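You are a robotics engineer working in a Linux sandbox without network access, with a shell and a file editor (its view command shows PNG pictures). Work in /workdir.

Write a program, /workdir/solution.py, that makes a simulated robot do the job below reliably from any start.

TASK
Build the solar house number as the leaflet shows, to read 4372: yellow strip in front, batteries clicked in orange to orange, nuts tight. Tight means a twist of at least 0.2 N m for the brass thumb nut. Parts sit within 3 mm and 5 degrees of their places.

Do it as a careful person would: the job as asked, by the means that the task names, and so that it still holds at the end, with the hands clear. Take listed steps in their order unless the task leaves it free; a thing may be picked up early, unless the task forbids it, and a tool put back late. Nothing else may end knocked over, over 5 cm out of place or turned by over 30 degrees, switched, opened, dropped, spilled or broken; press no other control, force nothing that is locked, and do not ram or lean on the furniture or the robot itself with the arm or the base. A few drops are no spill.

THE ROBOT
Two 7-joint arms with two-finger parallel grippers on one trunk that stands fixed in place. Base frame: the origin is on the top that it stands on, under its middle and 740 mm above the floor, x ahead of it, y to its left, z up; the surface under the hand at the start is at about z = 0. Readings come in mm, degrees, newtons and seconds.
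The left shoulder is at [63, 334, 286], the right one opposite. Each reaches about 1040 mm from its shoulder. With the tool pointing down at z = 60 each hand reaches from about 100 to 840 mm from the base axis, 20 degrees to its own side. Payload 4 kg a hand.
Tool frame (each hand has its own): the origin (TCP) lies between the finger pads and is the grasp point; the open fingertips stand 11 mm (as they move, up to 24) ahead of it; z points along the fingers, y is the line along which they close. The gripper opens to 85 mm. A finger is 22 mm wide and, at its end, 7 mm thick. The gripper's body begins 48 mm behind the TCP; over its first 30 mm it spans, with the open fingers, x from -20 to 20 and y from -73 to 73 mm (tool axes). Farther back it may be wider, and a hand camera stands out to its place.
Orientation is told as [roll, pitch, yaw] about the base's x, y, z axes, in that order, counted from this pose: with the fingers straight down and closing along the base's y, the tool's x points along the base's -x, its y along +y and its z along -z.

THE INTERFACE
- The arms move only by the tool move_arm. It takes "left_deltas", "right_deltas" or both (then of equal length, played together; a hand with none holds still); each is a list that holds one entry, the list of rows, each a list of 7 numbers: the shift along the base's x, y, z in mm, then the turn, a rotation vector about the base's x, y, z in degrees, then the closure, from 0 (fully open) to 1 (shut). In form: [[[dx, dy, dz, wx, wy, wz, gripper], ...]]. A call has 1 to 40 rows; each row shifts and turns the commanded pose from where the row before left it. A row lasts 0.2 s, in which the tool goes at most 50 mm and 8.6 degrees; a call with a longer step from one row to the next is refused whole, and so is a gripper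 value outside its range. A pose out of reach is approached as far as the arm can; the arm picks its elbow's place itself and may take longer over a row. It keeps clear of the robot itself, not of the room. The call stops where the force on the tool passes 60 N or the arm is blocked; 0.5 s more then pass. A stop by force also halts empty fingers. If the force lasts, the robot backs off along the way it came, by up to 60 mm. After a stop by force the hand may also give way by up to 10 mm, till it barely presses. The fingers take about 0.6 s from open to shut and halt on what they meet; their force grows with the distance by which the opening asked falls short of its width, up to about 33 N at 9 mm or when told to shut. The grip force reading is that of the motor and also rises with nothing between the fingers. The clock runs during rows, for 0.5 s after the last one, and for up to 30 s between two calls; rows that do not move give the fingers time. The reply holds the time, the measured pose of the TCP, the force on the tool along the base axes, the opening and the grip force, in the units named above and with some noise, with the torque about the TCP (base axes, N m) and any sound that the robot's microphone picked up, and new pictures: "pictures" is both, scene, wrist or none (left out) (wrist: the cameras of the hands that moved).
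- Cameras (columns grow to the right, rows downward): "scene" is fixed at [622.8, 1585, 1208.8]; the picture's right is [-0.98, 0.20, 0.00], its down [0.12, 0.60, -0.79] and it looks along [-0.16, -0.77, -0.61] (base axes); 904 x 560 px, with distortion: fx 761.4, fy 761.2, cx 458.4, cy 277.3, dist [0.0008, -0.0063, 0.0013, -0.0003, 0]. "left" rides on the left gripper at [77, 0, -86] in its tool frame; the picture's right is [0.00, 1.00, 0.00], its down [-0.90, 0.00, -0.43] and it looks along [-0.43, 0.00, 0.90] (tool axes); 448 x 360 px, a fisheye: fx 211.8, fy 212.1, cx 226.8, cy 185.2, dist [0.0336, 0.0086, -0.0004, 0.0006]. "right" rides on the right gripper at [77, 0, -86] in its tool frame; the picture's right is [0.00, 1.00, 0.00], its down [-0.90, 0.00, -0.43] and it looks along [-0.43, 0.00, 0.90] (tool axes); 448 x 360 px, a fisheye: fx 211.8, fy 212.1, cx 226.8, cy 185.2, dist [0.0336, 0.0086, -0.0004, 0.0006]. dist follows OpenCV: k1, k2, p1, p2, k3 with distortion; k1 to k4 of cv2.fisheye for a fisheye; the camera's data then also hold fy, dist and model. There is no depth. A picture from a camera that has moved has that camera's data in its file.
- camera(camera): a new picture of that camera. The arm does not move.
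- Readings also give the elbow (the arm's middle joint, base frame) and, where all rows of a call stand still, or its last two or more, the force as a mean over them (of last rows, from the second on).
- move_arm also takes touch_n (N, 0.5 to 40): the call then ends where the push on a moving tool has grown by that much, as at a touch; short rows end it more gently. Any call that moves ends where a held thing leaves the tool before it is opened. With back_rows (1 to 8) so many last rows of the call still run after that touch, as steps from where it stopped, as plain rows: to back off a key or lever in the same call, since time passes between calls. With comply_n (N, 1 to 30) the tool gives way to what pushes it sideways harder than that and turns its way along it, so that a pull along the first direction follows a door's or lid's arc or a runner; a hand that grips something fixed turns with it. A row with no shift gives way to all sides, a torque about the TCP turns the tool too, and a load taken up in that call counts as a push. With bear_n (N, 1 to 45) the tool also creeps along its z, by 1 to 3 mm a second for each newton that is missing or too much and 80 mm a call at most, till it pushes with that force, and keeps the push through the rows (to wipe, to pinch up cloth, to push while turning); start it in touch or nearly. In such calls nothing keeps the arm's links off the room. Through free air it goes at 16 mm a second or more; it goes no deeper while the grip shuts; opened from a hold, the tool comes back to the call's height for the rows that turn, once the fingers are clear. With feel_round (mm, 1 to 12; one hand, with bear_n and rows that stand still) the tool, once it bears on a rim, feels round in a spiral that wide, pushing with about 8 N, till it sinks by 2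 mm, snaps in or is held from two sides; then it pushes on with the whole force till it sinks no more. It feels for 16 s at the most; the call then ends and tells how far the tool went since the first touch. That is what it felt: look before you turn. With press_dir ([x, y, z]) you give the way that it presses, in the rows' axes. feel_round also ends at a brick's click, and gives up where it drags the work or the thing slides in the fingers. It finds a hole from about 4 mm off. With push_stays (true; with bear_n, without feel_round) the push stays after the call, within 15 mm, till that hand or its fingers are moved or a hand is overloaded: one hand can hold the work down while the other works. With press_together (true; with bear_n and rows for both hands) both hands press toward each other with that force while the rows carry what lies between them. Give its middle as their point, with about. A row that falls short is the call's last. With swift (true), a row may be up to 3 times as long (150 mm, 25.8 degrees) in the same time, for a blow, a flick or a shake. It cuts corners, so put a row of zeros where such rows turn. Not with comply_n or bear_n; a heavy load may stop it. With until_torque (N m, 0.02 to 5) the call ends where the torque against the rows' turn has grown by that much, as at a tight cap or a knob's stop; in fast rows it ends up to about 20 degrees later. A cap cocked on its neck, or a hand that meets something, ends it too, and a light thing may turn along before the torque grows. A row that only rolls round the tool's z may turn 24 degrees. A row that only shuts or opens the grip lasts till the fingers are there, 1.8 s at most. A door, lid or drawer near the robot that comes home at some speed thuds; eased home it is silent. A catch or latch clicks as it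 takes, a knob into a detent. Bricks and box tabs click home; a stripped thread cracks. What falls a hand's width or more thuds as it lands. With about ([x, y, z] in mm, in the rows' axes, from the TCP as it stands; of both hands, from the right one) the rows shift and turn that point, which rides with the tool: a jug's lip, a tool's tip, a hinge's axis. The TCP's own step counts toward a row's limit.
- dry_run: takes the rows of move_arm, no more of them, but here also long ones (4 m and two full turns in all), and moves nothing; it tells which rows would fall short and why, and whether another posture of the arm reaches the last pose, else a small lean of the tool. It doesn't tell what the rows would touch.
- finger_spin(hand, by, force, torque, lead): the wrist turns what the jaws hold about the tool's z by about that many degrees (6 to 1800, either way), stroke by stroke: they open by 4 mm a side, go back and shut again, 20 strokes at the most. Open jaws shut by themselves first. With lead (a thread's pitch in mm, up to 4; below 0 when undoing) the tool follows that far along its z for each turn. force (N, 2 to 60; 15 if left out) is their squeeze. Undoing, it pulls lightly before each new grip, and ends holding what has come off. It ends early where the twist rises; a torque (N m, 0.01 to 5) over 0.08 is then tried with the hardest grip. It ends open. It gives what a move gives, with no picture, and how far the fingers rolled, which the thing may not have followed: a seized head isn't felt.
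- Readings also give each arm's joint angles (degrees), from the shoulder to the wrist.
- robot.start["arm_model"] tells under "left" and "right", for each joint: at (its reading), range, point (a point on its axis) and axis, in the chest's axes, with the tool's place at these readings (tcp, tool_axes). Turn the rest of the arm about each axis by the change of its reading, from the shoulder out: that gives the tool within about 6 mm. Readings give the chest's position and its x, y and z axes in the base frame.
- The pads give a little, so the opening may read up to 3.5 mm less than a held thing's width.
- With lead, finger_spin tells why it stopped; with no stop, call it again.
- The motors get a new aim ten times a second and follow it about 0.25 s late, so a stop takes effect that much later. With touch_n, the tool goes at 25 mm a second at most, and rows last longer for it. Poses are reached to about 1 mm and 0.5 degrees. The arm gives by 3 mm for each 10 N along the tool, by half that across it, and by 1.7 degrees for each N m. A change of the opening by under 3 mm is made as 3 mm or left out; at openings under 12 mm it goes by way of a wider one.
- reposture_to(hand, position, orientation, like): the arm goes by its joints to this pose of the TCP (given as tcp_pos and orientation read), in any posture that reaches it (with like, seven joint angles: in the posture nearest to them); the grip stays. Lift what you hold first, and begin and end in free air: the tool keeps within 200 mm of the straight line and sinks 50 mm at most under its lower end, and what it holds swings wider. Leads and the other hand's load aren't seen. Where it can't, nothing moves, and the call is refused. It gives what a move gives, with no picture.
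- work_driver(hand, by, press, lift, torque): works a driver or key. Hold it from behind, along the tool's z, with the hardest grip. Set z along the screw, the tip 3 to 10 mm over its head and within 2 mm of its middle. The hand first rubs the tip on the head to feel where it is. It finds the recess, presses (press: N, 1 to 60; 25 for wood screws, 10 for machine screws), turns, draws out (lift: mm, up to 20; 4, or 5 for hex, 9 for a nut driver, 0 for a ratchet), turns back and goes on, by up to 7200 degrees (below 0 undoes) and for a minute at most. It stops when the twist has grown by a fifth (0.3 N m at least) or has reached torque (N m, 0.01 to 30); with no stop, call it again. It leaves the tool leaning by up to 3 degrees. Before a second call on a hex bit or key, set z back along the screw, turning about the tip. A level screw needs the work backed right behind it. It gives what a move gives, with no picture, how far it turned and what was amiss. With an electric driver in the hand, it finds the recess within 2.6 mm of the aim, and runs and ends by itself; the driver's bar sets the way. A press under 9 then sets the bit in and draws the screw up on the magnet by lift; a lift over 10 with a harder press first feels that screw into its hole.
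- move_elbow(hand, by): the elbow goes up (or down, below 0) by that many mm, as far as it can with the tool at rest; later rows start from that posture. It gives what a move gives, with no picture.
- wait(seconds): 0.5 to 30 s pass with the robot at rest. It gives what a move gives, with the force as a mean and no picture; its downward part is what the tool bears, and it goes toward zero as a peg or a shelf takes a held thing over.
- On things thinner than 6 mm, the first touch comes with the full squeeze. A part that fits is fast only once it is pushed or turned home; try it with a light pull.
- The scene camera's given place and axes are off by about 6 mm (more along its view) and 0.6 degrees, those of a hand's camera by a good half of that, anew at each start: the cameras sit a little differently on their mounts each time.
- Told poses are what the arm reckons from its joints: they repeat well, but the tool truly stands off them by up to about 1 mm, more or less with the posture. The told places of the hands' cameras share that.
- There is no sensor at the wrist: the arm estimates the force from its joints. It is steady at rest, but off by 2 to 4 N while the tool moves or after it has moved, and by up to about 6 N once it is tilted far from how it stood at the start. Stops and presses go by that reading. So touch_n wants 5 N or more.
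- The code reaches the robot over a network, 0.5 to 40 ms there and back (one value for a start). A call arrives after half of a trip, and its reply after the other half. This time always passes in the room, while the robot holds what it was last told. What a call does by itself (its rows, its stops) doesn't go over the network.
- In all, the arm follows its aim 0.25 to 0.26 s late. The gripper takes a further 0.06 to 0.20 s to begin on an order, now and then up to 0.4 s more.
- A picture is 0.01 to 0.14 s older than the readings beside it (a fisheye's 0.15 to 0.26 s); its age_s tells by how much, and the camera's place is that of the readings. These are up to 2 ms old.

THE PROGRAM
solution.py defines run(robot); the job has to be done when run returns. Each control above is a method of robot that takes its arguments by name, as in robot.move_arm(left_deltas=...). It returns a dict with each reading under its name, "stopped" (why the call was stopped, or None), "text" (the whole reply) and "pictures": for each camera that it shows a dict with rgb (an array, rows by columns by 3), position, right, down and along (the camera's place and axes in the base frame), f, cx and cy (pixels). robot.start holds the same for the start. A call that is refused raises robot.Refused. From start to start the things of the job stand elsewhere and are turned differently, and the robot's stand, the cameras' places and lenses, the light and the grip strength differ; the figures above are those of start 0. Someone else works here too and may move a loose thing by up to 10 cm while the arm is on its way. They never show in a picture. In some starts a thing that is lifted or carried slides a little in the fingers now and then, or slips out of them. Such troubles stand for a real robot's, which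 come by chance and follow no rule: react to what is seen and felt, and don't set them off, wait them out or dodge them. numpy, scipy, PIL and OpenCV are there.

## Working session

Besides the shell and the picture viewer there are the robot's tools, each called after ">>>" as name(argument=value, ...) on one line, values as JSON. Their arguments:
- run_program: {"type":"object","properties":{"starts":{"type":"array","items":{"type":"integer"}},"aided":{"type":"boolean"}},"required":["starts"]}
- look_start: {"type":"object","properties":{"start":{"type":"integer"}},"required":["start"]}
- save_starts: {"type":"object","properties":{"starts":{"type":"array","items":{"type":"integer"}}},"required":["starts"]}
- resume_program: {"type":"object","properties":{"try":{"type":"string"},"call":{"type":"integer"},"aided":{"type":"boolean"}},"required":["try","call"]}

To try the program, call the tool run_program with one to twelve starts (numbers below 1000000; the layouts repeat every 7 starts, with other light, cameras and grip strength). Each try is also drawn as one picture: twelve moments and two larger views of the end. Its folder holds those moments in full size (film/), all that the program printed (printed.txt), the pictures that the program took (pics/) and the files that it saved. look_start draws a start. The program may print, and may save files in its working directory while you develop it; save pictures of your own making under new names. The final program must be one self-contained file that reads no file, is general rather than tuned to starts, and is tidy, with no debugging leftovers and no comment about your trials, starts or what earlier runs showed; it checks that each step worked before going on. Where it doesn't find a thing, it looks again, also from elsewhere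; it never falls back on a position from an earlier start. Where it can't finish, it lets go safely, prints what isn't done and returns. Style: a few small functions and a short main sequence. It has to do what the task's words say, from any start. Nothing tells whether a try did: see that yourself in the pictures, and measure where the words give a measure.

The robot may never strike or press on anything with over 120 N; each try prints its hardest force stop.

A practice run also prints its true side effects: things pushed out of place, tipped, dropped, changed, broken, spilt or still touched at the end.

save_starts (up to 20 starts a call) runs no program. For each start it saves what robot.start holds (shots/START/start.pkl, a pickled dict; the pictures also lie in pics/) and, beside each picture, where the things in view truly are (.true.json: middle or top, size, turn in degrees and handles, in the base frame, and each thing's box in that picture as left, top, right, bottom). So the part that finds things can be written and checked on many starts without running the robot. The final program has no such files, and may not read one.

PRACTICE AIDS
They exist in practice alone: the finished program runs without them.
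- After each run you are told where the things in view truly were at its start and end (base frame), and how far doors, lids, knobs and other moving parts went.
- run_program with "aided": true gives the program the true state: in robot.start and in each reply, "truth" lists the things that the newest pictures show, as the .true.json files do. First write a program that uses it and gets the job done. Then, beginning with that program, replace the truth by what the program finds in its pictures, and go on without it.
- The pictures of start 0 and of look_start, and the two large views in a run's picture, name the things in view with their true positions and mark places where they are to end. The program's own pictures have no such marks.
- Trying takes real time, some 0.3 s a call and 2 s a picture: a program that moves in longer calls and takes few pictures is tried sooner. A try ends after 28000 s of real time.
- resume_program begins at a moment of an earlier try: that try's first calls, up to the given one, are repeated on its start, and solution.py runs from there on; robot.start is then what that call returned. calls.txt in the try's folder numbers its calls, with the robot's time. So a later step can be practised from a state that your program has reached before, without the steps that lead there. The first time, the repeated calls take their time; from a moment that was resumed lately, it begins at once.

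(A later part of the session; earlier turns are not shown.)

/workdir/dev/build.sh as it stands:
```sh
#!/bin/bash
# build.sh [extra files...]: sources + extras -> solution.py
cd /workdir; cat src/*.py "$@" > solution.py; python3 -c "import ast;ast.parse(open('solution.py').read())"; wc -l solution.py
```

```bash
cd /workdir; cat src/f_look.py
```

```text
# ---------------------------------------------------------------- keeping track of things

SEARCH_TIME = 4000


def parts_of(bench, kind):
    return [part for part in bench.parts if part.kind is kind]


def loose(bench, kind):
    return [part for part in parts_of(bench, kind) if part.carrier is None]


def forget(bench, part):
    bench.parts.remove(part)
    bench.lost[part.kind] = part.middle


def on_table(kind, spread):
    """The freedom of a part that rests somewhere within this many mm."""
    return spread, spread, 0, 0, 0, 0 if kind is NUT else spread * 150 / np.ptp(kind.shape.bounds[:, 0])


def measure(part, views, freedom, others, reaches):
    """Fit a guessed part to the views and turn it the way its colours show; returns how well it agrees."""
    for _ in range(2):
        share = fit([(view, part) for view in views], {part: freedom}, others, reaches)[part]
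        turned = part.pose @ turn(z=180)
        if part.kind is LEAFLET or resemblance(part.kind, turned, views) < resemblance(part.kind, part.pose, views) + 0.1:
            break
        part.local = turned
    return np.nan_to_num(share)


def resting_parts(kind, rest, views, centre, radius, others, rough=False):
    """The resting parts of this kind whose colours and edges the views show within the radius, the plainest first."""
    parts = [Part(kind, guess) for _, guess in likely_poses(kind, rest, views, centre, radius, 0.5 if rough else 1.25)]
    shares = {part: measure(part, views, on_table(kind, 8), others, (12, 8, 5) if rough else (6, 4, 2)) for part in parts}
    return [part for part in sorted(parts, key=shares.get, reverse=True) if shares[part] > 0.5]


def fallen_parts(kind, views, centre, radius, others):
    """The parts of this kind that the views show lying in any way within the radius, with how well they agree."""
    guesses = [found for rest in [kind.rest, *kind.falls] for found in likely_poses(kind, rest, views, centre, radius, 0.5)]
    spins, freedom = (range(0, 360, 60), (6, 6, 1.5, 2, 2, 25)) if kind is NUT else ([0], (8, 8, 6, 8, 8, 12))
    shares = {}
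    for (_, guess), spin in itertools.product(sorted(guesses, key=lambda found: -found[0])[:18], spins):
        if spin and abs(guess[2, 2]) > 0.99:
            continue
        part = Part(kind, advance(guess, np.r_[np.zeros(5), spin]))
        part.fallen = True
        share = measure(part, views, freedom, others, (8, 6, 4, 3, 2, 1.3))
        part.fallen = False
        if share > 0.5 and -4 < kind.lowest(part.pose) < 28:
            shares[part] = share
            if part.tilt < {RAIL: 2, HOOD: 2, BATTERY: 25}.get(kind, 7):
                part.local = shift(*part.middle) @ turn(z=heading(part.pose)) @ shift(*-kind.middle)
                measure(part, views, on_table(kind, 4), others, (4, 2))
    return shares


def spot(bench, kind, views, centre, radius, rough=False, fallen=False):
    """Bring up to date which loose parts of this kind lie within the radius; returns the new ones."""
    for part in loose(bench, kind):
        if np.abs(part.pose[:2, 3] - centre[:2]).max() < radius:
            if fit([(view, part) for view in views], {part: on_table(kind, 3)}, bench.parts)[part] < 0.5:
                forget(bench, part)
    for view in views:
        view.hide(bench.parts)
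    known, shares = len(bench.parts), dict.fromkeys(resting_parts(kind, kind.rest, views, centre, radius, bench.parts, rough), 0.6)
    shares |= fallen_parts(kind, views, centre, radius, bench.parts) if fallen else {}
    for part in sorted(shares, key=shares.get, reverse=True):
        if len(parts_of(bench, kind)) < kind.count and not any(map(part.overlaps, parts_of(bench, kind))):
            bench.parts.append(part)
    for part in loose(bench, kind):
        if kind is TILE and not part.digit:
            read_digit(part, views, bench.parts)
    return bench.parts[known:]


def calibrate(bench, views):
    """Measure how the cameras sit on the hands, from the finger pads and the long parts."""
    parts = [part for kind in (FRAME, RAIL, HOOD) for part in loose(bench, kind)]
    freedom = {part: on_table(part.kind, 5) for part in parts} | {arm.camera: (4, 4, 6, 0.6, 0.6, 0.6) for arm in bench.arms}
    fit([(view, part) for view in views for part in parts + [view.arm]], freedom, bench.parts, (8, 5, 3, 2))


def look_round(bench, arm):
    """Views in four directions from above where the hand stands."""
    start = arm.joints
    for angle in np.arange(0, 360, 90) * -np.sign(start[6]):
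        bench.travel(arm, start + np.r_[np.zeros(6), angle])
        yield arm.look()


def choose_parking(arm, wall):
    """Pick the posture farthest round and out to the arm's own side that keeps off the wall."""
    side = np.sign(arm.chain.shoulder[1])
    for angle, radius in [(angle, 200) for angle in range(-40, 111, 10)] + [(110, 290), (110, 380)]:
        tool = shift(*arm.chain.shoulder[:2], 430) @ turn(z=side * angle + 180) @ shift(x=-radius) @ TOOL_DOWN
        postures, swivel = arm.chain.postures(tool)
        costs = swivel + arm.chain.awkwardness(postures)
        centres, radii = arm.chain.balls(postures[[costs.argmin()]], hand_balls(OPEN))
        if (wall.kind.shape.distance(place(inverse(wall.pose), centres)) - radii).min() < 4 * MARGIN:
            return
        arm.parked = postures[costs.argmin()]


def survey(bench):
    """Find the frame, the things to keep clear of and as much of the kit as shows."""
    for arm in bench.arms:
        arm.reach(shift(z=max(0, 360 - arm.pose[2, 3])) @ arm.pose)
    views = [view for arm in bench.arms for view in look_round(bench, arm)]
    for y in (0, 150, -150, None):
        for arm in bench.arms:
            arm.parked = arm.joints
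        spot(bench, FRAME, views, (300, 0), 650, rough=True)
        if loose(bench, FRAME):
            bench.frame = loose(bench, FRAME)[0]
            calibrate(bench, views)
            if spot(bench, LEAFLET, views, place(bench.frame.pose, (0, 250, 0)), 250, rough=True):
                break
        if y is None:
            raise Setback("the frame and the leaflet were not found")
        if bench.look_at((300, y, 0), Z, 460):
            views += look_round(bench, bench.active)
    for kind in (HOOD, RAIL, TILE, BATTERY, NUT):
        spot(bench, kind, views, bench.frame.pose[:3, 3], 700)
        if kind is RAIL:
            calibrate(bench, views)
    wall = Part(WALL, back_edge(views, bench.frame.pose) @ shift(y=-15))
    bench.parts.append(wall)
    bench.floor = ABOVE_PARTS
    for arm in bench.arms:
        choose_parking(arm, wall)


def search_points(bench, start):
    """Points on the table, beginning under the start."""
    points = place(bench.frame.pose, [(x, y, 0) for x in range(-500, 501, 250) for y in (-330, -110, 110)])
    return np.r_[[start * [1, 1, 0]], points[np.linalg.norm(points - start, axis=1).argsort()]]


def inspect(bench, kind, point):
    """Look at a point from four sides for parts of this kind, however they lie; returns the new ones."""
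    sides = [(bench.frame.pose @ turn(z=angle))[:3, 0] for angle in (-90, 0, 90, 180)]
    views = [bench.look_at(point, Z + 0.7 * side) or bench.look_at(point, Z + 0.3 * side) for side in sides]
    views = [view for view in views if view]
    return spot(bench, kind, views, point, 200, fallen=True) if views else []


def find(bench, kind, digit):
    """The loose parts of this kind and digit, else tiles that lie on their digit; searches the table for them."""
    unread = [part.middle for part in loose(bench, kind) if not part.digit] + [bench.frame.middle]
    for point in search_points(bench, bench.lost.get(kind, unread[0])):
        parts = loose(bench, kind)
        wanted = [part for part in parts if part.digit == digit] or [part for part in parts if not part.digit and part.tilt > 20]
        if wanted and kind not in bench.lost:
            return wanted
        if bench.active.reply["time_s"] > SEARCH_TIME:
            break
        for part in inspect(bench, kind, point):
            if np.linalg.norm((part.middle - point)[:2]) > 70 and not part.digit:
                forget(bench, part)
                inspect(bench, kind, part.middle * [1, 1, 0])
        bench.lost.pop(kind, None)
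    raise Missing(f"no loose {kind.name} was found")


def track_loose(bench, arm, part, spread):
    """Measure a loose part anew; if it is gone, all parts of its kind are looked for again."""
    if not fit([(arm.look(), part)], {part: on_table(part.kind, spread)}, bench.parts, (5, 3, 2))[part] > 0.5:
        for other in [other for other in loose(bench, part.kind) if other is not part] + [part]:
            forget(bench, other)
        raise Setback(f"the {part.kind.name} is no longer where it was")


def stack(bench):
    """The frame and the long parts that are on it, from the bottom up."""
    return [bench.frame] + [part for kind in (RAIL, HOOD) for part in parts_of(bench, kind) if part.carrier is bench.frame]


def track_frame(bench, view, spread):
    """Measure the frame anew, and search for it if it has been moved."""
    parts, before = stack(bench), [part.local for part in stack(bench)]
    freedom = {part: (0.4, 0.4, 0.2, 0, 0, 0.15) for part in parts} | {bench.frame: on_table(FRAME, spread)}
    shares = fit([(view, part) for part in parts], freedom, bench.parts, (5, 3, 2))
    if not np.fmax.reduce([*shares.values()]) < 0.45:
        return
    for part, local in zip(parts, before):
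        part.local = local
    top = parts[-1]
    for point in search_points(bench, bench.frame.middle)[:6]:
        view = bench.look_at(point, Z, 420)
        if view:
            others = [part for part in bench.parts if part.carrier is None and part is not bench.frame]
            view.hide(others)
            for found in resting_parts(top.kind, shift(z=top.pose[2, 3]), [view], point, 200, others):
                options = [found.pose @ turn(z=angle) @ inverse(top.pose) @ bench.frame.pose for angle in (0, 180)]
                bench.frame.local = min(options, key=lambda option: gap(option, bench.frame.pose)[1])
                raise Setback("the frame has been moved")
    raise Missing("the frame was not found again")


def track_load(bench, view):
    """Measure how the held part sits in the fingers, and search for its pose if it has sunk or pivoted."""
    load, pads = view.arm.load, 18 * Z
    start, large = load.local, load.kind not in (BATTERY, NUT)

    def attempt(fall, tilt, freedom, reaches):
        load.local = advance(shift(*-fall * view.tool[2, :3]) @ start, np.r_[0, 0, 0, 0, tilt, 0], pads)
        share = np.nan_to_num(fit([(view, load)], {load: freedom}, bench.parts, reaches, pads)[load])
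        return share - gap(start, load.local)[1] / 100, load.local

    share, best = attempt(0, 0, (0.4, 0.3, 0.2, 0.5, 0.3, 0.4) if large else (0.8, 0.3, 0, 0, 0.2, 0), (4, 3, 2))
    if share < 0.55 + 0.2 * large:
        freedom = (0.6, 0.3, 2, 1.5, 3, 0.4) if large else (0, 0.3, 2, 0, 3, 0)
        slid = max([attempt(fall, tilt, freedom, (9, 5, 3, 2)) for fall in (0, 4, 9)[:2 + large]
                    for tilt in (0, -8, 8, -16, 16)], key=lambda found: found[0])
        share, best = slid if slid[0] > max(share + 0.15, 0.5) else (share, best)
    load.local = best if share > 0.3 else start
    if share <= 0.3:
        raise Setback(f"the {load.kind.name} sits badly in the fingers")
```

```bash
cd /workdir; cat src/g_job.py; cat dev/hooks.py
```

```text
# ---------------------------------------------------------------- handling parts

LEANS = (0, -10, 10, -20, 20, -32, 32, -45, 45)
OFFSETS = ((0, 0), (1.3, 0), (-1.3, 0), (0, 1.6), (0, -1.6), (2.6, 0), (-2.6, 0))
ROOM_TO_LET_GO, STAND_OFF, STROKE, TIGHT = 10, 100, 200, 0.32


def opening(width):
    """How far the jaws open to go down round a part this wide."""
    return min(width + 18, 70)


def grips(part):
    """Ways to pinch the part from above, the plainest first: cost, tool pose in the part's frame and width."""
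    options = []
    for (point, across, width, bite), side, lean in itertools.product(part.kind.pinches, (1, -1), LEANS):
        point, across = place(part.pose, point), side * part.pose[:3, :3] @ across
        sine, cosine = np.sin(np.radians(lean)), np.cos(np.radians(lean))
        if part.kind is NUT:  # the pads stay centred on its rim
            aside, depth = 0, min(bite, (point[2] - NUT.lowest(part.pose) - 1.3 - PAD * abs(sine)) / cosine)
        else:  # the pads' lowest corner comes to the pinch
            aside, depth = PAD * sine, (bite - PAD * abs(sine) * (1 - abs(sine))) / cosine
        if abs(across[2]) < 0.72 and depth > -0.5:
            tool = shift(*point) @ facing(Z - across[2] * across, across) @ turn(y=lean) @ shift(aside, 0, depth - fingertip(width))
            cost = 3 * abs(lean) + 60 * abs(across[2]) + 2 * np.linalg.norm((point - part.middle)[:2]) + width / 2
            options.append((cost, inverse(part.pose) @ tool, width))
    return sorted(options, key=lambda option: option[0])


def misgiving(bench, tool):
    """A cost for grips like those that have failed."""
    return sum(50 * (tool[:3, 1] @ failed[:3, 1]) ** 20 + 50 * (gap(tool, failed)[1] < 5)
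               for failed in bench.failed if gap(tool, failed)[0] < 30)


def drawn_back(tool, distance):
    """The tool pose drawn up by this distance in the plane between the pads."""
    return shift(*distance * unit(Z - tool[2, 1] * tool[:3, 1])) @ tool


def raised(kind, where):
    """The part's pose when lifted straight up to be carried."""
    return shift(z=max(CARRY_HEIGHT - kind.lowest(where), 0)) @ where


def way_down(bench, arm, kind, grip, width, goal, screwed=False):
    """Cost, posture above the goal and the goal as the part is turned there, for setting down a part in this grip."""
    balls, options = np.r_[hand_balls(width), load_balls(Part(kind, inverse(grip)))], [(np.inf, None, goal)]
    angles, asides = range(0, 360, 45) if kind is NUT else [0], (-105, 105) if kind in (RAIL, HOOD) else [0]
    for angle, aside in itertools.product(angles, asides):
        turned = goal @ turn(z=angle)
        way = [raised(kind, turned) @ shift(y=aside), raised(kind, turned), turned]
        way += [turned @ turn(z=-share * STROKE) for share in (0.5, 1) if screwed]
        lean = 180 - slant(turned @ grip)
        if lean < (8 if screwed else 72):
            cost, posture = bench.approach(arm, [where @ grip for where in way], balls, width + ROOM_TO_LET_GO)
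            options.append((cost + lean ** 2 / 20, posture, turned))
    return min(options, key=lambda option: option[0])


def choose_grip(bench, part, goals, screwed=False, arms=None):
    """The easiest arm and grip for taking the part to one of the goals: arm, grip, width, posture, goal; or None."""
    best, least = None, np.inf
    for (cost, grip, width), arm in itertools.product(grips(part), arms or bench.arms):
        tool = part.pose @ grip
        doubt = misgiving(bench, tool)
        cost += SWITCH_COST * (arm is not bench.active) + doubt
        if cost < least - 15 and doubt < 180 and not (screwed and grip[2, 2] > -0.99):
            way = [raised(part.kind, part.pose) @ grip, drawn_back(tool, 45), tool]
            taking, posture = bench.approach(arm, way, hand_balls(opening(width)), opening(width), part)
            for goal in goals if cost + taking < least else ():
                total = cost + taking + way_down(bench, arm, part.kind, grip, width, goal, screwed)[0]
                if total < least:
                    best, least = (arm, grip, width, posture, goal), total
                    break
    return best


def take(bench, arm, part, grip, width):
    """Go down round the part, shut the fingers on it and lift it."""
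    arm.move(part.pose @ grip, touch_n=12)
    error = inverse(arm.pose) @ part.pose @ grip
    if np.linalg.norm(error[:3, 3]) > 2.5:
        raise Setback(f"the fingers did not get down round the {part.kind.name}")
    arm.grip(0)
    if abs(arm.width - width) > 3:
        if part.carrier not in bench.arms:
            forget(bench, part)
        raise Setback(f"the fingers missed the {part.kind.name}")
    bench.failed = [tool for tool in bench.failed if gap(tool, arm.pose)[1] > 5]
    part.local, part.carrier, arm.load = shift(error[0, 3], 0, error[2, 3]) @ inverse(grip), arm, part
    rise(arm)


def pick(bench, part, arm, grip, width, posture):
    bench.failed.append(part.pose @ grip)
    arm.grip(opening(width))
    bench.bring(arm, posture)
    track_loose(bench, arm, part, 4)
    arm.reach(drawn_back(part.pose @ grip, 45))
    track_loose(bench, arm, part, 2)
    bench.bare.append(Part(part.kind, part.pose))
    take(bench, arm, part, grip, width)


def rise(arm):
    """Go up clear of the parts; jaws that are tilted sideways first draw back along their pads."""
    def lowest():
        return arm.load.kind.lowest(arm.load.pose) if arm.load else arm.pose[2, 3] - 25

    if abs(arm.pose[2, 1]) > 0.1 and lowest() < 80:
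        arm.reach(drawn_back(arm.pose, 35))
    if lowest() < CARRY_HEIGHT - 5:
        arm.reach(shift(z=CARRY_HEIGHT - lowest()) @ arm.pose)


def let_go(arm, carrier, where):
    part, arm.load = arm.load, None
    part.carrier, part.grip, part.local = carrier, inverse(part.local), where
    arm.grip(arm.width + ROOM_TO_LET_GO)


def carry(bench, goals, screwed=False):
    """Take the held part to above the first goal at which it can be set down; returns that as it is turned there."""
    arm = bench.active
    for goal in goals:
        cost, posture, turned = way_down(bench, arm, arm.load.kind, inverse(arm.load.local), float(arm.width), goal, screwed)
        if cost < np.inf:
            bench.bring(arm, posture)
            return turned
    raise Setback(f"the {arm.load.kind.name} cannot be set down in this grip")


def holding(arm, where):
    """The tool pose that puts the held part there."""
    return where @ inverse(arm.load.local)


def on_the_spot(part, tilt):
    """Poses at various headings in which the part, tilted this much about its x, rests where it is now."""
    turns = [turn(z=yaw) @ turn(x=tilt) @ shift(*-part.kind.middle) for yaw in range(0, 360, 45)]
    return [shift(*part.middle[:2], max(part.kind.lowest(part.pose), 0) - part.kind.lowest(where)) @ where for where in turns]


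def spare_places(bench, part):
    """Upright poses for the part: where it has fallen, and places that its like, the rail or the hood have left bare."""
    places = on_the_spot(part, 0) if part.tilt > 45 and part.kind.lowest(part.pose) < 4 else []
    for bare in [bare for bare in bench.bare if bare.tilt < 1]:
        if bare.kind is part.kind:
            places += [bare.pose, bare.pose @ turn(z=180)]
        elif bare.kind in (RAIL, HOOD) and part.kind in (BATTERY, NUT):
            places += [bare.pose @ shift(x, 0, -part.kind.lowest(shift())) for x in (0, -70, 70, -130, 130)]
    return [where for where in places if all(
        other.kind.shape.distance(place(inverse(other.pose) @ where, part.kind.shape.corners)).min() > 12
        for other in bench.parts if other is not part)]


def put_down(bench, goals):
    arm = bench.active
    goal = carry(bench, [shift(z=slack) @ goal for goal in goals for slack in (0, 4, 10)])
    arm.reach(holding(arm, shift(z=25) @ goal), 0.5)
    height = arm.touch_down(holding(arm, goal), 8, 3)
    let_go(arm, None, shift(z=min(height, 0)) @ goal)
    rise(arm)


def restage(bench, part, goal):
    """Stand the part where it can be taken to the goal, or lay it on its back on the way there; tells whether it could."""
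    places = [where for where in spare_places(bench, part)
              if choose_grip(bench, Part(part.kind, where), [goal], part.kind is NUT)]
    plan = choose_grip(bench, part, places)
    if not plan and part.tilt > 100 and part.kind not in (RAIL, HOOD):
        plan = choose_grip(bench, part, [shift(z=10) @ where for where in on_the_spot(part, -90)])
    if plan:
        fallen = part.tilt > 1
        pick(bench, part, *plan[:4])
        put_down(bench, [plan[4]])
        if fallen:
            forget(bench, part)
    return bool(plan)


def rock_level(bench, rail):
    """Stroke over the raised edge of a rail that lies overturned and tipped, so that it rocks onto its contacts."""
    level = Part(RAIL, shift(*rail.middle[:2], 22) @ turn(z=heading(rail.pose)) @ turn(x=180))
    forget(bench, rail)
    plan = choose_grip(bench, level, [level.pose])
    if not plan:
        raise Missing("the rail is out of reach")
    arm, grip, _, posture, _ = plan
    arm.grip(0)
    bench.bring(arm, posture)
    for aside in np.array([-20, 25]) * np.sign(rail.pose[2, 1]):
        arm.move(shift(z=20) @ level.pose @ shift(y=aside) @ grip, touch_n=12)
    rise(arm)


def meeting(bench, giver, taker, options):
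    """The first grip in which the taker can get the giver's part from it in mid-air, with a posture for each arm."""
    first, back = inverse(giver.load.local), shift(z=-STAND_OFF)
    for grip, width in options:
        balls, held, costs = hand_balls(opening(width)), hand_balls(giver.width), []
        if ball_gaps(place(grip, balls[:, :3]), balls[:, 3], place(first, held[:, :3]), held[:, 3]).min() > 12:
            for x, spin in itertools.product((340, 420), range(0, 360, 45)):
                where = shift(x, 0, 420) @ facing(giver.chain.shoulder * Y) @ turn(z=spin)
                where = where @ inverse(facing((grip - first)[:3, 2])) @ shift(*-giver.load.kind.middle)
                giving, offered = bench.approach(giver, [where @ first, where @ first @ back], giver.balls())
                taking, ready = bench.approach(taker, [where @ grip @ back, where @ grip], balls)
                costs.append((giving + taking, offered, ready))
            cost, offered, ready = min(costs, key=lambda option: option[0])
            if cost < np.inf:
                return grip, width, offered, ready
    raise Setback(f"the {giver.load.kind.name} cannot be handed over in this grip")


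def hand_over(bench, part, goal):
    """Lift a part that lies wrong side up with one hand, and take it from there with the other."""
    for giver, taker in bench.arms, bench.arms[::-1]:
        plan = choose_grip(bench, part, [part.pose], arms=[giver])
        options = plan and [(grip, width) for _, grip, width in grips(Part(part.kind, goal))
                            if way_down(bench, taker, part.kind, grip, width, goal, part.kind is NUT)[0] < np.inf]
        if options:
            break
    else:
        raise Missing(f"the {part.kind.name} is out of reach")
    pick(bench, part, *plan[:4])
    grip, width, offered, ready = meeting(bench, giver, taker, options)
    bench.travel(giver, offered)
    taker.grip(opening(width))
    bench.travel(taker, ready)
    try:
        take(bench, taker, part, grip, width)
    finally:
        bench.active, idle = part.carrier, bench.other(part.carrier)
        idle.load = None
        idle.grip(OPEN)
        idle.reach(idle.pose @ shift(z=-STAND_OFF))


def fetch(bench, step):
    """Get a part for this step into a hand, putting it down on the way if it needs another grip."""
    goal = step.goal(bench)
    for _ in range(6):
        parts = sorted(find(bench, step.kind, step.digit), key=lambda part: gap(part.pose, goal)[0] + 10 * part.tilt)
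        for part in parts:
            if part.kind is HOOD and gap(part.pose, goal)[1] > 90:
                part.local = part.local @ turn(z=180)
            plan = part.digit == step.digit and choose_grip(bench, part, [goal], step.kind is NUT)
            if plan:
                return pick(bench, part, *plan[:4])
        if step.kind is RAIL and 120 < parts[0].tilt < 165:
            rock_level(bench, parts[0])
        elif not restage(bench, parts[0], goal):
            if parts[0].digit != step.digit:
                break
            return hand_over(bench, parts[0], goal)
    raise Missing(f"the {step.kind.name} cannot be brought into a good grip")


# ---------------------------------------------------------------- the steps of the leaflet

def line_up(bench, step, entry):
    """Hold the part just over where it enters, entry mm above its seat, at one small offset after another.

    Yields the tool pose at which the part would be seated.
    """
    arm = bench.active
    turned = inverse(step.goal(bench)) @ carry(bench, [step.goal(bench)], step.kind is NUT)
    view = arm.look()
    track_load(bench, view)
    track_frame(bench, view, 4)
    arm.reach(holding(arm, raised(step.kind, step.goal(bench) @ turned)))
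    for offset in OFFSETS:
        arm.reach(holding(arm, shift(z=entry + 14) @ step.goal(bench) @ turned))
        view = arm.look()
        track_load(bench, view)
        if step.kind not in (RAIL, HOOD):
            track_frame(bench, view, 1.5)
        target = holding(arm, step.goal(bench) @ shift(*offset) @ turned)
        arm.reach(shift(z=entry + 4) @ target, 0.4)
        yield target
        arm.reach(shift(z=entry + 6 + target[2, 3] - arm.pose[2, 3]) @ arm.pose)
    raise Setback(f"the {step.kind.name} does not go in")


def circle(arm):
    """Press lightly and go round in small circles, so that what rests on a rim finds its way in."""
    shares = np.linspace(0, 1, 37)
    path = 2.4 * np.sin(np.pi * shares) * np.exp(6j * np.pi * shares)
    arm.play([[step.real, step.imag, 0, 0, 0, 0] for step in np.diff(path)], bear_n=7, press_dir=[0, 0, -1])


def feel_round(arm, width):
    arm.play(np.zeros((3, 6)), bear_n=10, feel_round=width, press_dir=[0, 0, -1])


def slot_in(bench, step):
    """Tiles slide down between the posts, the rail and the hood over the studs."""
    arm, entry = bench.active, {TILE: 66, RAIL: 23, HOOD: 13}[step.kind]
    for target in line_up(bench, step, entry):
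        height = arm.touch_down(target, 10)
        if height > entry / 6 + 1 and step.kind is not TILE:
            circle(arm)
            height = arm.touch_down(shift(z=target[2, 3] - arm.pose[2, 3]) @ arm.pose, 10)
        if height <= entry / 6 + 1:
            return let_go(arm, step.base(bench), step.seat)


def lay_battery(bench, step):
    """Lay a battery on its clips, feeling for the way between the contacts."""
    arm = bench.active
    for target in line_up(bench, step, 12):
        if arm.touch_down(target, 9, 2) > 3:
            feel_round(arm, 4)
        if arm.pose[2, 3] - target[2, 3] < 8.5:
            return let_go(arm, step.base(bench), step.seat)


def press_on(arm, point, force):
    """Press on a part with shut fingertips; returns how far above the point its top then is."""
    arm.reach(shift(z=25) @ arm.pose)
    arm.grip(0)
    lowest = np.clip(-20 * arm.pose[2, 0], -1, 1) * PAD, 0, fingertip(0)
    on_top = shift(*point - place(arm.pose, lowest)) @ arm.pose
    arm.reach(shift(z=14) @ on_top)
    height = arm.touch_down(on_top, force, 3)
    arm.reach(shift(z=25) @ on_top)
    return height


def click_in(bench, battery):
    """Press a battery home; if it won't go, take it out again."""
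    arm, width = bench.active, BATTERY.pinches[0][2]
    height = press_on(arm, place(battery.pose, (0, 0, 6.9)), 38)
    rise(arm)
    if resemblance(BATTERY, shift(z=max(height, 0)) @ battery.pose, [arm.look()]) < 0.6:
        forget(bench, battery)
        raise Setback("the battery fell out of its bay")
    if height > 2:
        arm.grip(width + ROOM_TO_LET_GO)
        battery.local = shift(z=height - 1.5) @ battery.local
        take(bench, arm, battery, battery.grip, width)
        raise Setback("the battery did not click in")


def start_nut(bench, step):
    """Feel a nut onto its stud and give it a first turn."""
    arm, target = bench.active, next(line_up(bench, step, 6))
    arm.move(shift(z=4) @ target, 1, touch_n=6)
    feel_round(arm, 3)
    rows, centre = np.tile([0, 0, 0, 0, 0, -STROKE / 10], (10, 1)), arm.load.pose[:3, 3] - arm.pose[:3, 3]
    arm.play(rows, bear_n=8, press_dir=[0, 0, -1], about=centre.tolist())
    seat = shift(*arm.load.pose[:2, 3], step.goal(bench)[2, 3]) @ turn(z=heading(target @ arm.load.local))
    let_go(arm, step.base(bench), inverse(step.base(bench).pose) @ seat)


def tighten(bench, nut):
    """Run a nut down and tighten it; if it doesn't get tight on its seat, take it off again."""
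    arm, width = bench.active, NUT.pinches[0][2]
    grip = shift(*place(nut.pose, (0, 0, 9.5 + fingertip(width)))) @ facing(Z, (nut.pose @ nut.grip)[:3, 1])

    def spin(**options):
        arm.aim_jaws(width + ROOM_TO_LET_GO)
        arm.reach(shift(z=max(arm.pose[2, 3] - grip[2, 3], 0)) @ grip @ turn(z=STROKE / 2))
        arm.reach(grip)
        arm.read(arm.robot.finger_spin(hand=arm.hand, **options))
        if arm.width < width - 3:
            forget(bench, nut)
            raise Setback("the nut fell off its stud")
        return str(arm.reply["stopped"])

    tight = any("torque asked for" in spin(by=720, torque=TIGHT, lead=1) for _ in range(4))
    if tight and press_on(arm, place(nut.pose, (0, 0, 16)), 8) < 2.5:
        return
    for _ in range(2):
        spin(by=-1800, torque=2 * TIGHT, lead=-1)
        if arm.width < width + 3:
            nut.local, nut.carrier, arm.load = inverse(arm.pose) @ shift(z=6) @ nut.pose, arm, nut
            arm.grip(0)
            raise Setback("the nut does not get tight")
    raise Missing("the nut is stuck")


class Step:
    """One part to be fitted: what it is, on which part it is seated and where, how it is put there and made fast."""

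    def __init__(self, name, kind, base_kind, seat, put=slot_in, fasten=None, digit=None):
        self.name, self.kind, self.base_kind, self.seat = name, kind, base_kind, seat
        self.put, self.fasten, self.digit = put, fasten, digit

    def base(self, bench):
        return parts_of(bench, self.base_kind)[0]

    def goal(self, bench):
        return self.base(bench).pose @ self.seat


STEPS = [*[Step(f"tile {digit}", TILE, FRAME, shift(x, 0, 14), digit=digit) for x, digit in zip(SLOTS, "4372")],
         Step("rail", RAIL, FRAME, shift(z=106)),
         *[Step(f"battery {n}", BATTERY, RAIL, shift(x, 0, 18), lay_battery, click_in) for n, x in enumerate(BAYS, 1)],
         Step("hood", HOOD, FRAME, shift(z=117)),
         *[Step(f"nut {n}", NUT, FRAME, shift(x, 0, 123), start_nut, tighten) for n, x in enumerate(STUDS, 1)]]


def recover(bench, put_back):
    """After a setback, come up clear of the parts and, if asked, put the held one back where it was taken."""
    arm, part = bench.active, bench.active.load
    if part and arm.width < 4:
        forget(bench, part)
        arm.load = None
    if not arm.load:
        arm.grip(arm.width + ROOM_TO_LET_GO)
    rise(arm)
    if arm.load and put_back:
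        put_down(bench, [bench.bare[-1].pose, *spare_places(bench, part)])
        bench.failed.append(part.pose @ part.grip)
        forget(bench, part)


def carry_out(bench, step):
    part = None
    for attempt in range(12):
        try:
            if attempt:
                recover(bench, put_back=attempt % 3 == 0 or bench.active.load is not part)
            if part not in bench.parts or part.carrier is not step.base(bench):
                if not bench.active.load:
                    fetch(bench, step)
                part = bench.active.load
                step.put(bench, step)
            if step.fasten:
                step.fasten(bench, part)
            return rise(bench.active)
        except Setback as setback:
            reason = setback
    raise Missing(reason)


def run(robot):
    bench, remaining = Bench(robot), list(STEPS)
    try:
        survey(bench)
        while remaining:
            carry_out(bench, remaining[0])
            remaining.pop(0)
    except (Setback, Missing) as reason:
        print(f"Not done: {', '.join(step.name for step in remaining)} ({reason})")
    with contextlib.suppress(Setback):
        recover(bench, put_back=True)
        bench.travel(bench.active, bench.active.parked)

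# ---- development hooks
import pickle, time, os
np.set_printoptions(precision=2, suppress=True, linewidth=220)
DEV = dict(n=0, t=0, calls=0, truth=None)
def log(*a):
    with open('log.txt', 'a') as f: print(f"[{DEV['calls']} t{DEV['t']:.0f}]", *a, file=f)
_read = Arm.read
def _dev_read(self, reply):
    DEV['t'] = reply['time_s']
    if reply is not self.robot.start: DEV['calls'] += 1
    if reply.get('truth'): DEV['truth'] = reply['truth']
    extra = [l for l in reply['text'].split('\n') if l and not l.startswith(('left', 'right', 'chest', 'time_s', 'truth', 'stopped', 'picture'))]
    if reply is not self.robot.start and (reply['stopped'] or extra):
        log('  reply', self.hand, np.array(reply[self.hand + '_tcp_pos']), 'f', reply[self.hand + '_ft_force'], 'tq', reply[self.hand + '_ft_torque'], 'w', reply[self.hand + '_grip_width'], '|', str(reply['stopped'])[:110], '|', ' / '.join(extra)[:300])
    _read(self, reply)
Arm.read = _dev_read
_view = View.__init__
def _dev_view(self, picture, arm):
    _view(self, picture, arm)
    DEV['n'] += 1; self.number = DEV['n']
    b = DEV.get('bench')
    def cname(c): return None if c is None else (c.hand if isinstance(c, Arm) else b.parts.index(c) if c in b.parts else None)
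    state = [(p.kind.name, p.local, cname(p.carrier), p.pose) for p in b.parts] if b else []
    pic = dict(picture); pic['rgb'] = np.array(pic['rgb'])
    pickle.dump(dict(pic=pic, truth=arm.reply.get('truth'), tool=arm.pose, w=float(arm.width), hand=arm.hand, mount=arm.camera.local, state=state, joints=arm.joints, t=DEV['t']), open(f'v{self.number:03d}.pkl', 'wb'))
View.__init__ = _dev_view
_bench = Bench.__init__
def _dev_bench(self, robot):
    DEV['bench'] = self; _bench(self, robot)
Bench.__init__ = _dev_bench
def _dev_setback(self, *a):
    Exception.__init__(self, *a); log('SETBACK', *a)
Setback.__init__ = _dev_setback
_route = Bench.route
def _dev_route(self, arm, goal, c):
    t = time.process_time(); r = _route(self, arm, goal, c)
    log('route', arm.hand, arm.joints.round(), '->', goal.round(), 'c', c, 'vias', len(r) - 1, 'cpu %.1f' % (time.process_time() - t)); return r
Bench.route = _dev_route
def _true(part):
    """Error against the truth, where the aided run tells it."""
    T = [t for t in DEV['truth'] or [] if part.kind.name in t['name'] and 'rack' not in t['name']]
    if not T or not isinstance(part, Part): return ''
    sh = part.kind.shape; c = place(part.pose, [0, 0, {'frame': 64.5, 'rail': 11, 'hood': 12, 'tile': 45, 'battery': 0, 'nut': 8}.get(part.kind.name, 0)])
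    t = min(T, key=lambda t: np.linalg.norm(c - t['centre'])); R = turn(z=t['yaw'])[:3, :3]
    return 'err %s yaw %.1f tilt %s' % (((c - t['centre']) @ R).round(1), (heading(part.pose) - t['yaw'] + 90) % 180 - 90, t['tilt'])
_fit = fit
def fit(pairs, freedom, others, reaches=(6, 3, 2), pivot=None):
    before = {p: p.local for p in freedom}; r = _fit(pairs, freedom, others, reaches, pivot)
    if reaches not in ((9, 5, 3, 2), (8, 6, 4, 3, 2, 1.3)) and (len({v for v, _ in pairs}) == 1 or len(freedom) > 1):
        log('fit v%d' % pairs[0][0].number, ' ; '.join('%s %.2f d%s %s' % (p.kind.name if p.kind else 'cam', r.get(p, -1), step_between(before[p], p.local).round(1), _true(p) if p.kind else '') for p in freedom))
    return r
_spot = spot
def spot(bench, kind, views, centre, radius, rough=False, fallen=False):
    t = time.process_time(); r = _spot(bench, kind, views, centre, radius, rough, fallen)
    log('spot', kind.name, [v.number for v in views] if fallen else '', [(p.middle.round().tolist(), round(heading(p.pose)), round(p.tilt), p.digit, 'new' * (p in r)) for p in loose(bench, kind)], 'cpu %.0f' % (time.process_time() - t))
    if fallen: log('truth', [(t['name'][7:10], t['centre'], t['yaw'], t['tilt']) for t in DEV['truth'] or [] if kind.name in t['name'] and 'rack' not in t['name']])
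    return r
_carry_out = carry_out
def carry_out(bench, step):
    log('=====', step.name); return _carry_out(bench, step)
_pick = pick
def pick(bench, part, arm, grip, width, posture):
    log('pick', part.kind.name, arm.hand, 'lean %.0f' % np.degrees(np.arccos(np.clip(-(part.pose @ grip)[2, 2], -1, 1))), posture.round()); return _pick(bench, part, arm, grip, width, posture)
_touch = Arm.touch_down
def _dev_touch(self, target, force, *a):
    e = (self.pose - target)[:2, 3]; r = _touch(self, target, force, *a); log('touch', force, 'height %.2f' % r, 'aside before', e, 'after', (self.pose - target)[:2, 3], 'f', self.force); return r
Arm.touch_down = _dev_touch
_track_load = track_load
def track_load(bench, view):
    before = view.arm.load.local; _track_load(bench, view); d = step_between(before, view.arm.load.local)
    if np.abs(d).max() > 1.5: log('SLID', d.round(1), _true(view.arm.load))
_play = Arm.play
def _dev_play(self, steps, **options):
    _play(self, steps, **options)
    if self.load and self.load.kind is NUT and self.pose[2, 3] < 150: log('   nutmove', list(options), self.pose[:3, 3], 'q7 %.0f' % self.joints[6], 'f', self.force, self.reply[self.hand + '_ft_torque'])
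Arm.play = _dev_play
_fetch_h = fetch
def fetch(bench, step):
    if DEV['t'] > 2600: raise Missing('dev time cap')
    return _fetch_h(bench, step)
SEARCH_TIME = 2400
_arm_init = Arm.__init__
def _dev_arm_init(self, robot, hand):
    _arm_init(self, robot, hand)
    if not DEV.get('wrapped'):
        DEV['wrapped'] = True; rp = robot.reposture_to
        def reposture_to(**k):
            try: return rp(**k)
            except robot.Refused as e: log('REFUSED', k['hand'], np.round(k['like']), str(e)[:200]); raise
        try: robot.reposture_to = reposture_to
        except Exception as e: log('cannot wrap', e)
Arm.__init__ = _dev_arm_init
```

```bash
cd /workdir; cp -r src /tmp/src_v24; dev/build.sh dev/hooks.py
```

```text
1667 solution.py
```

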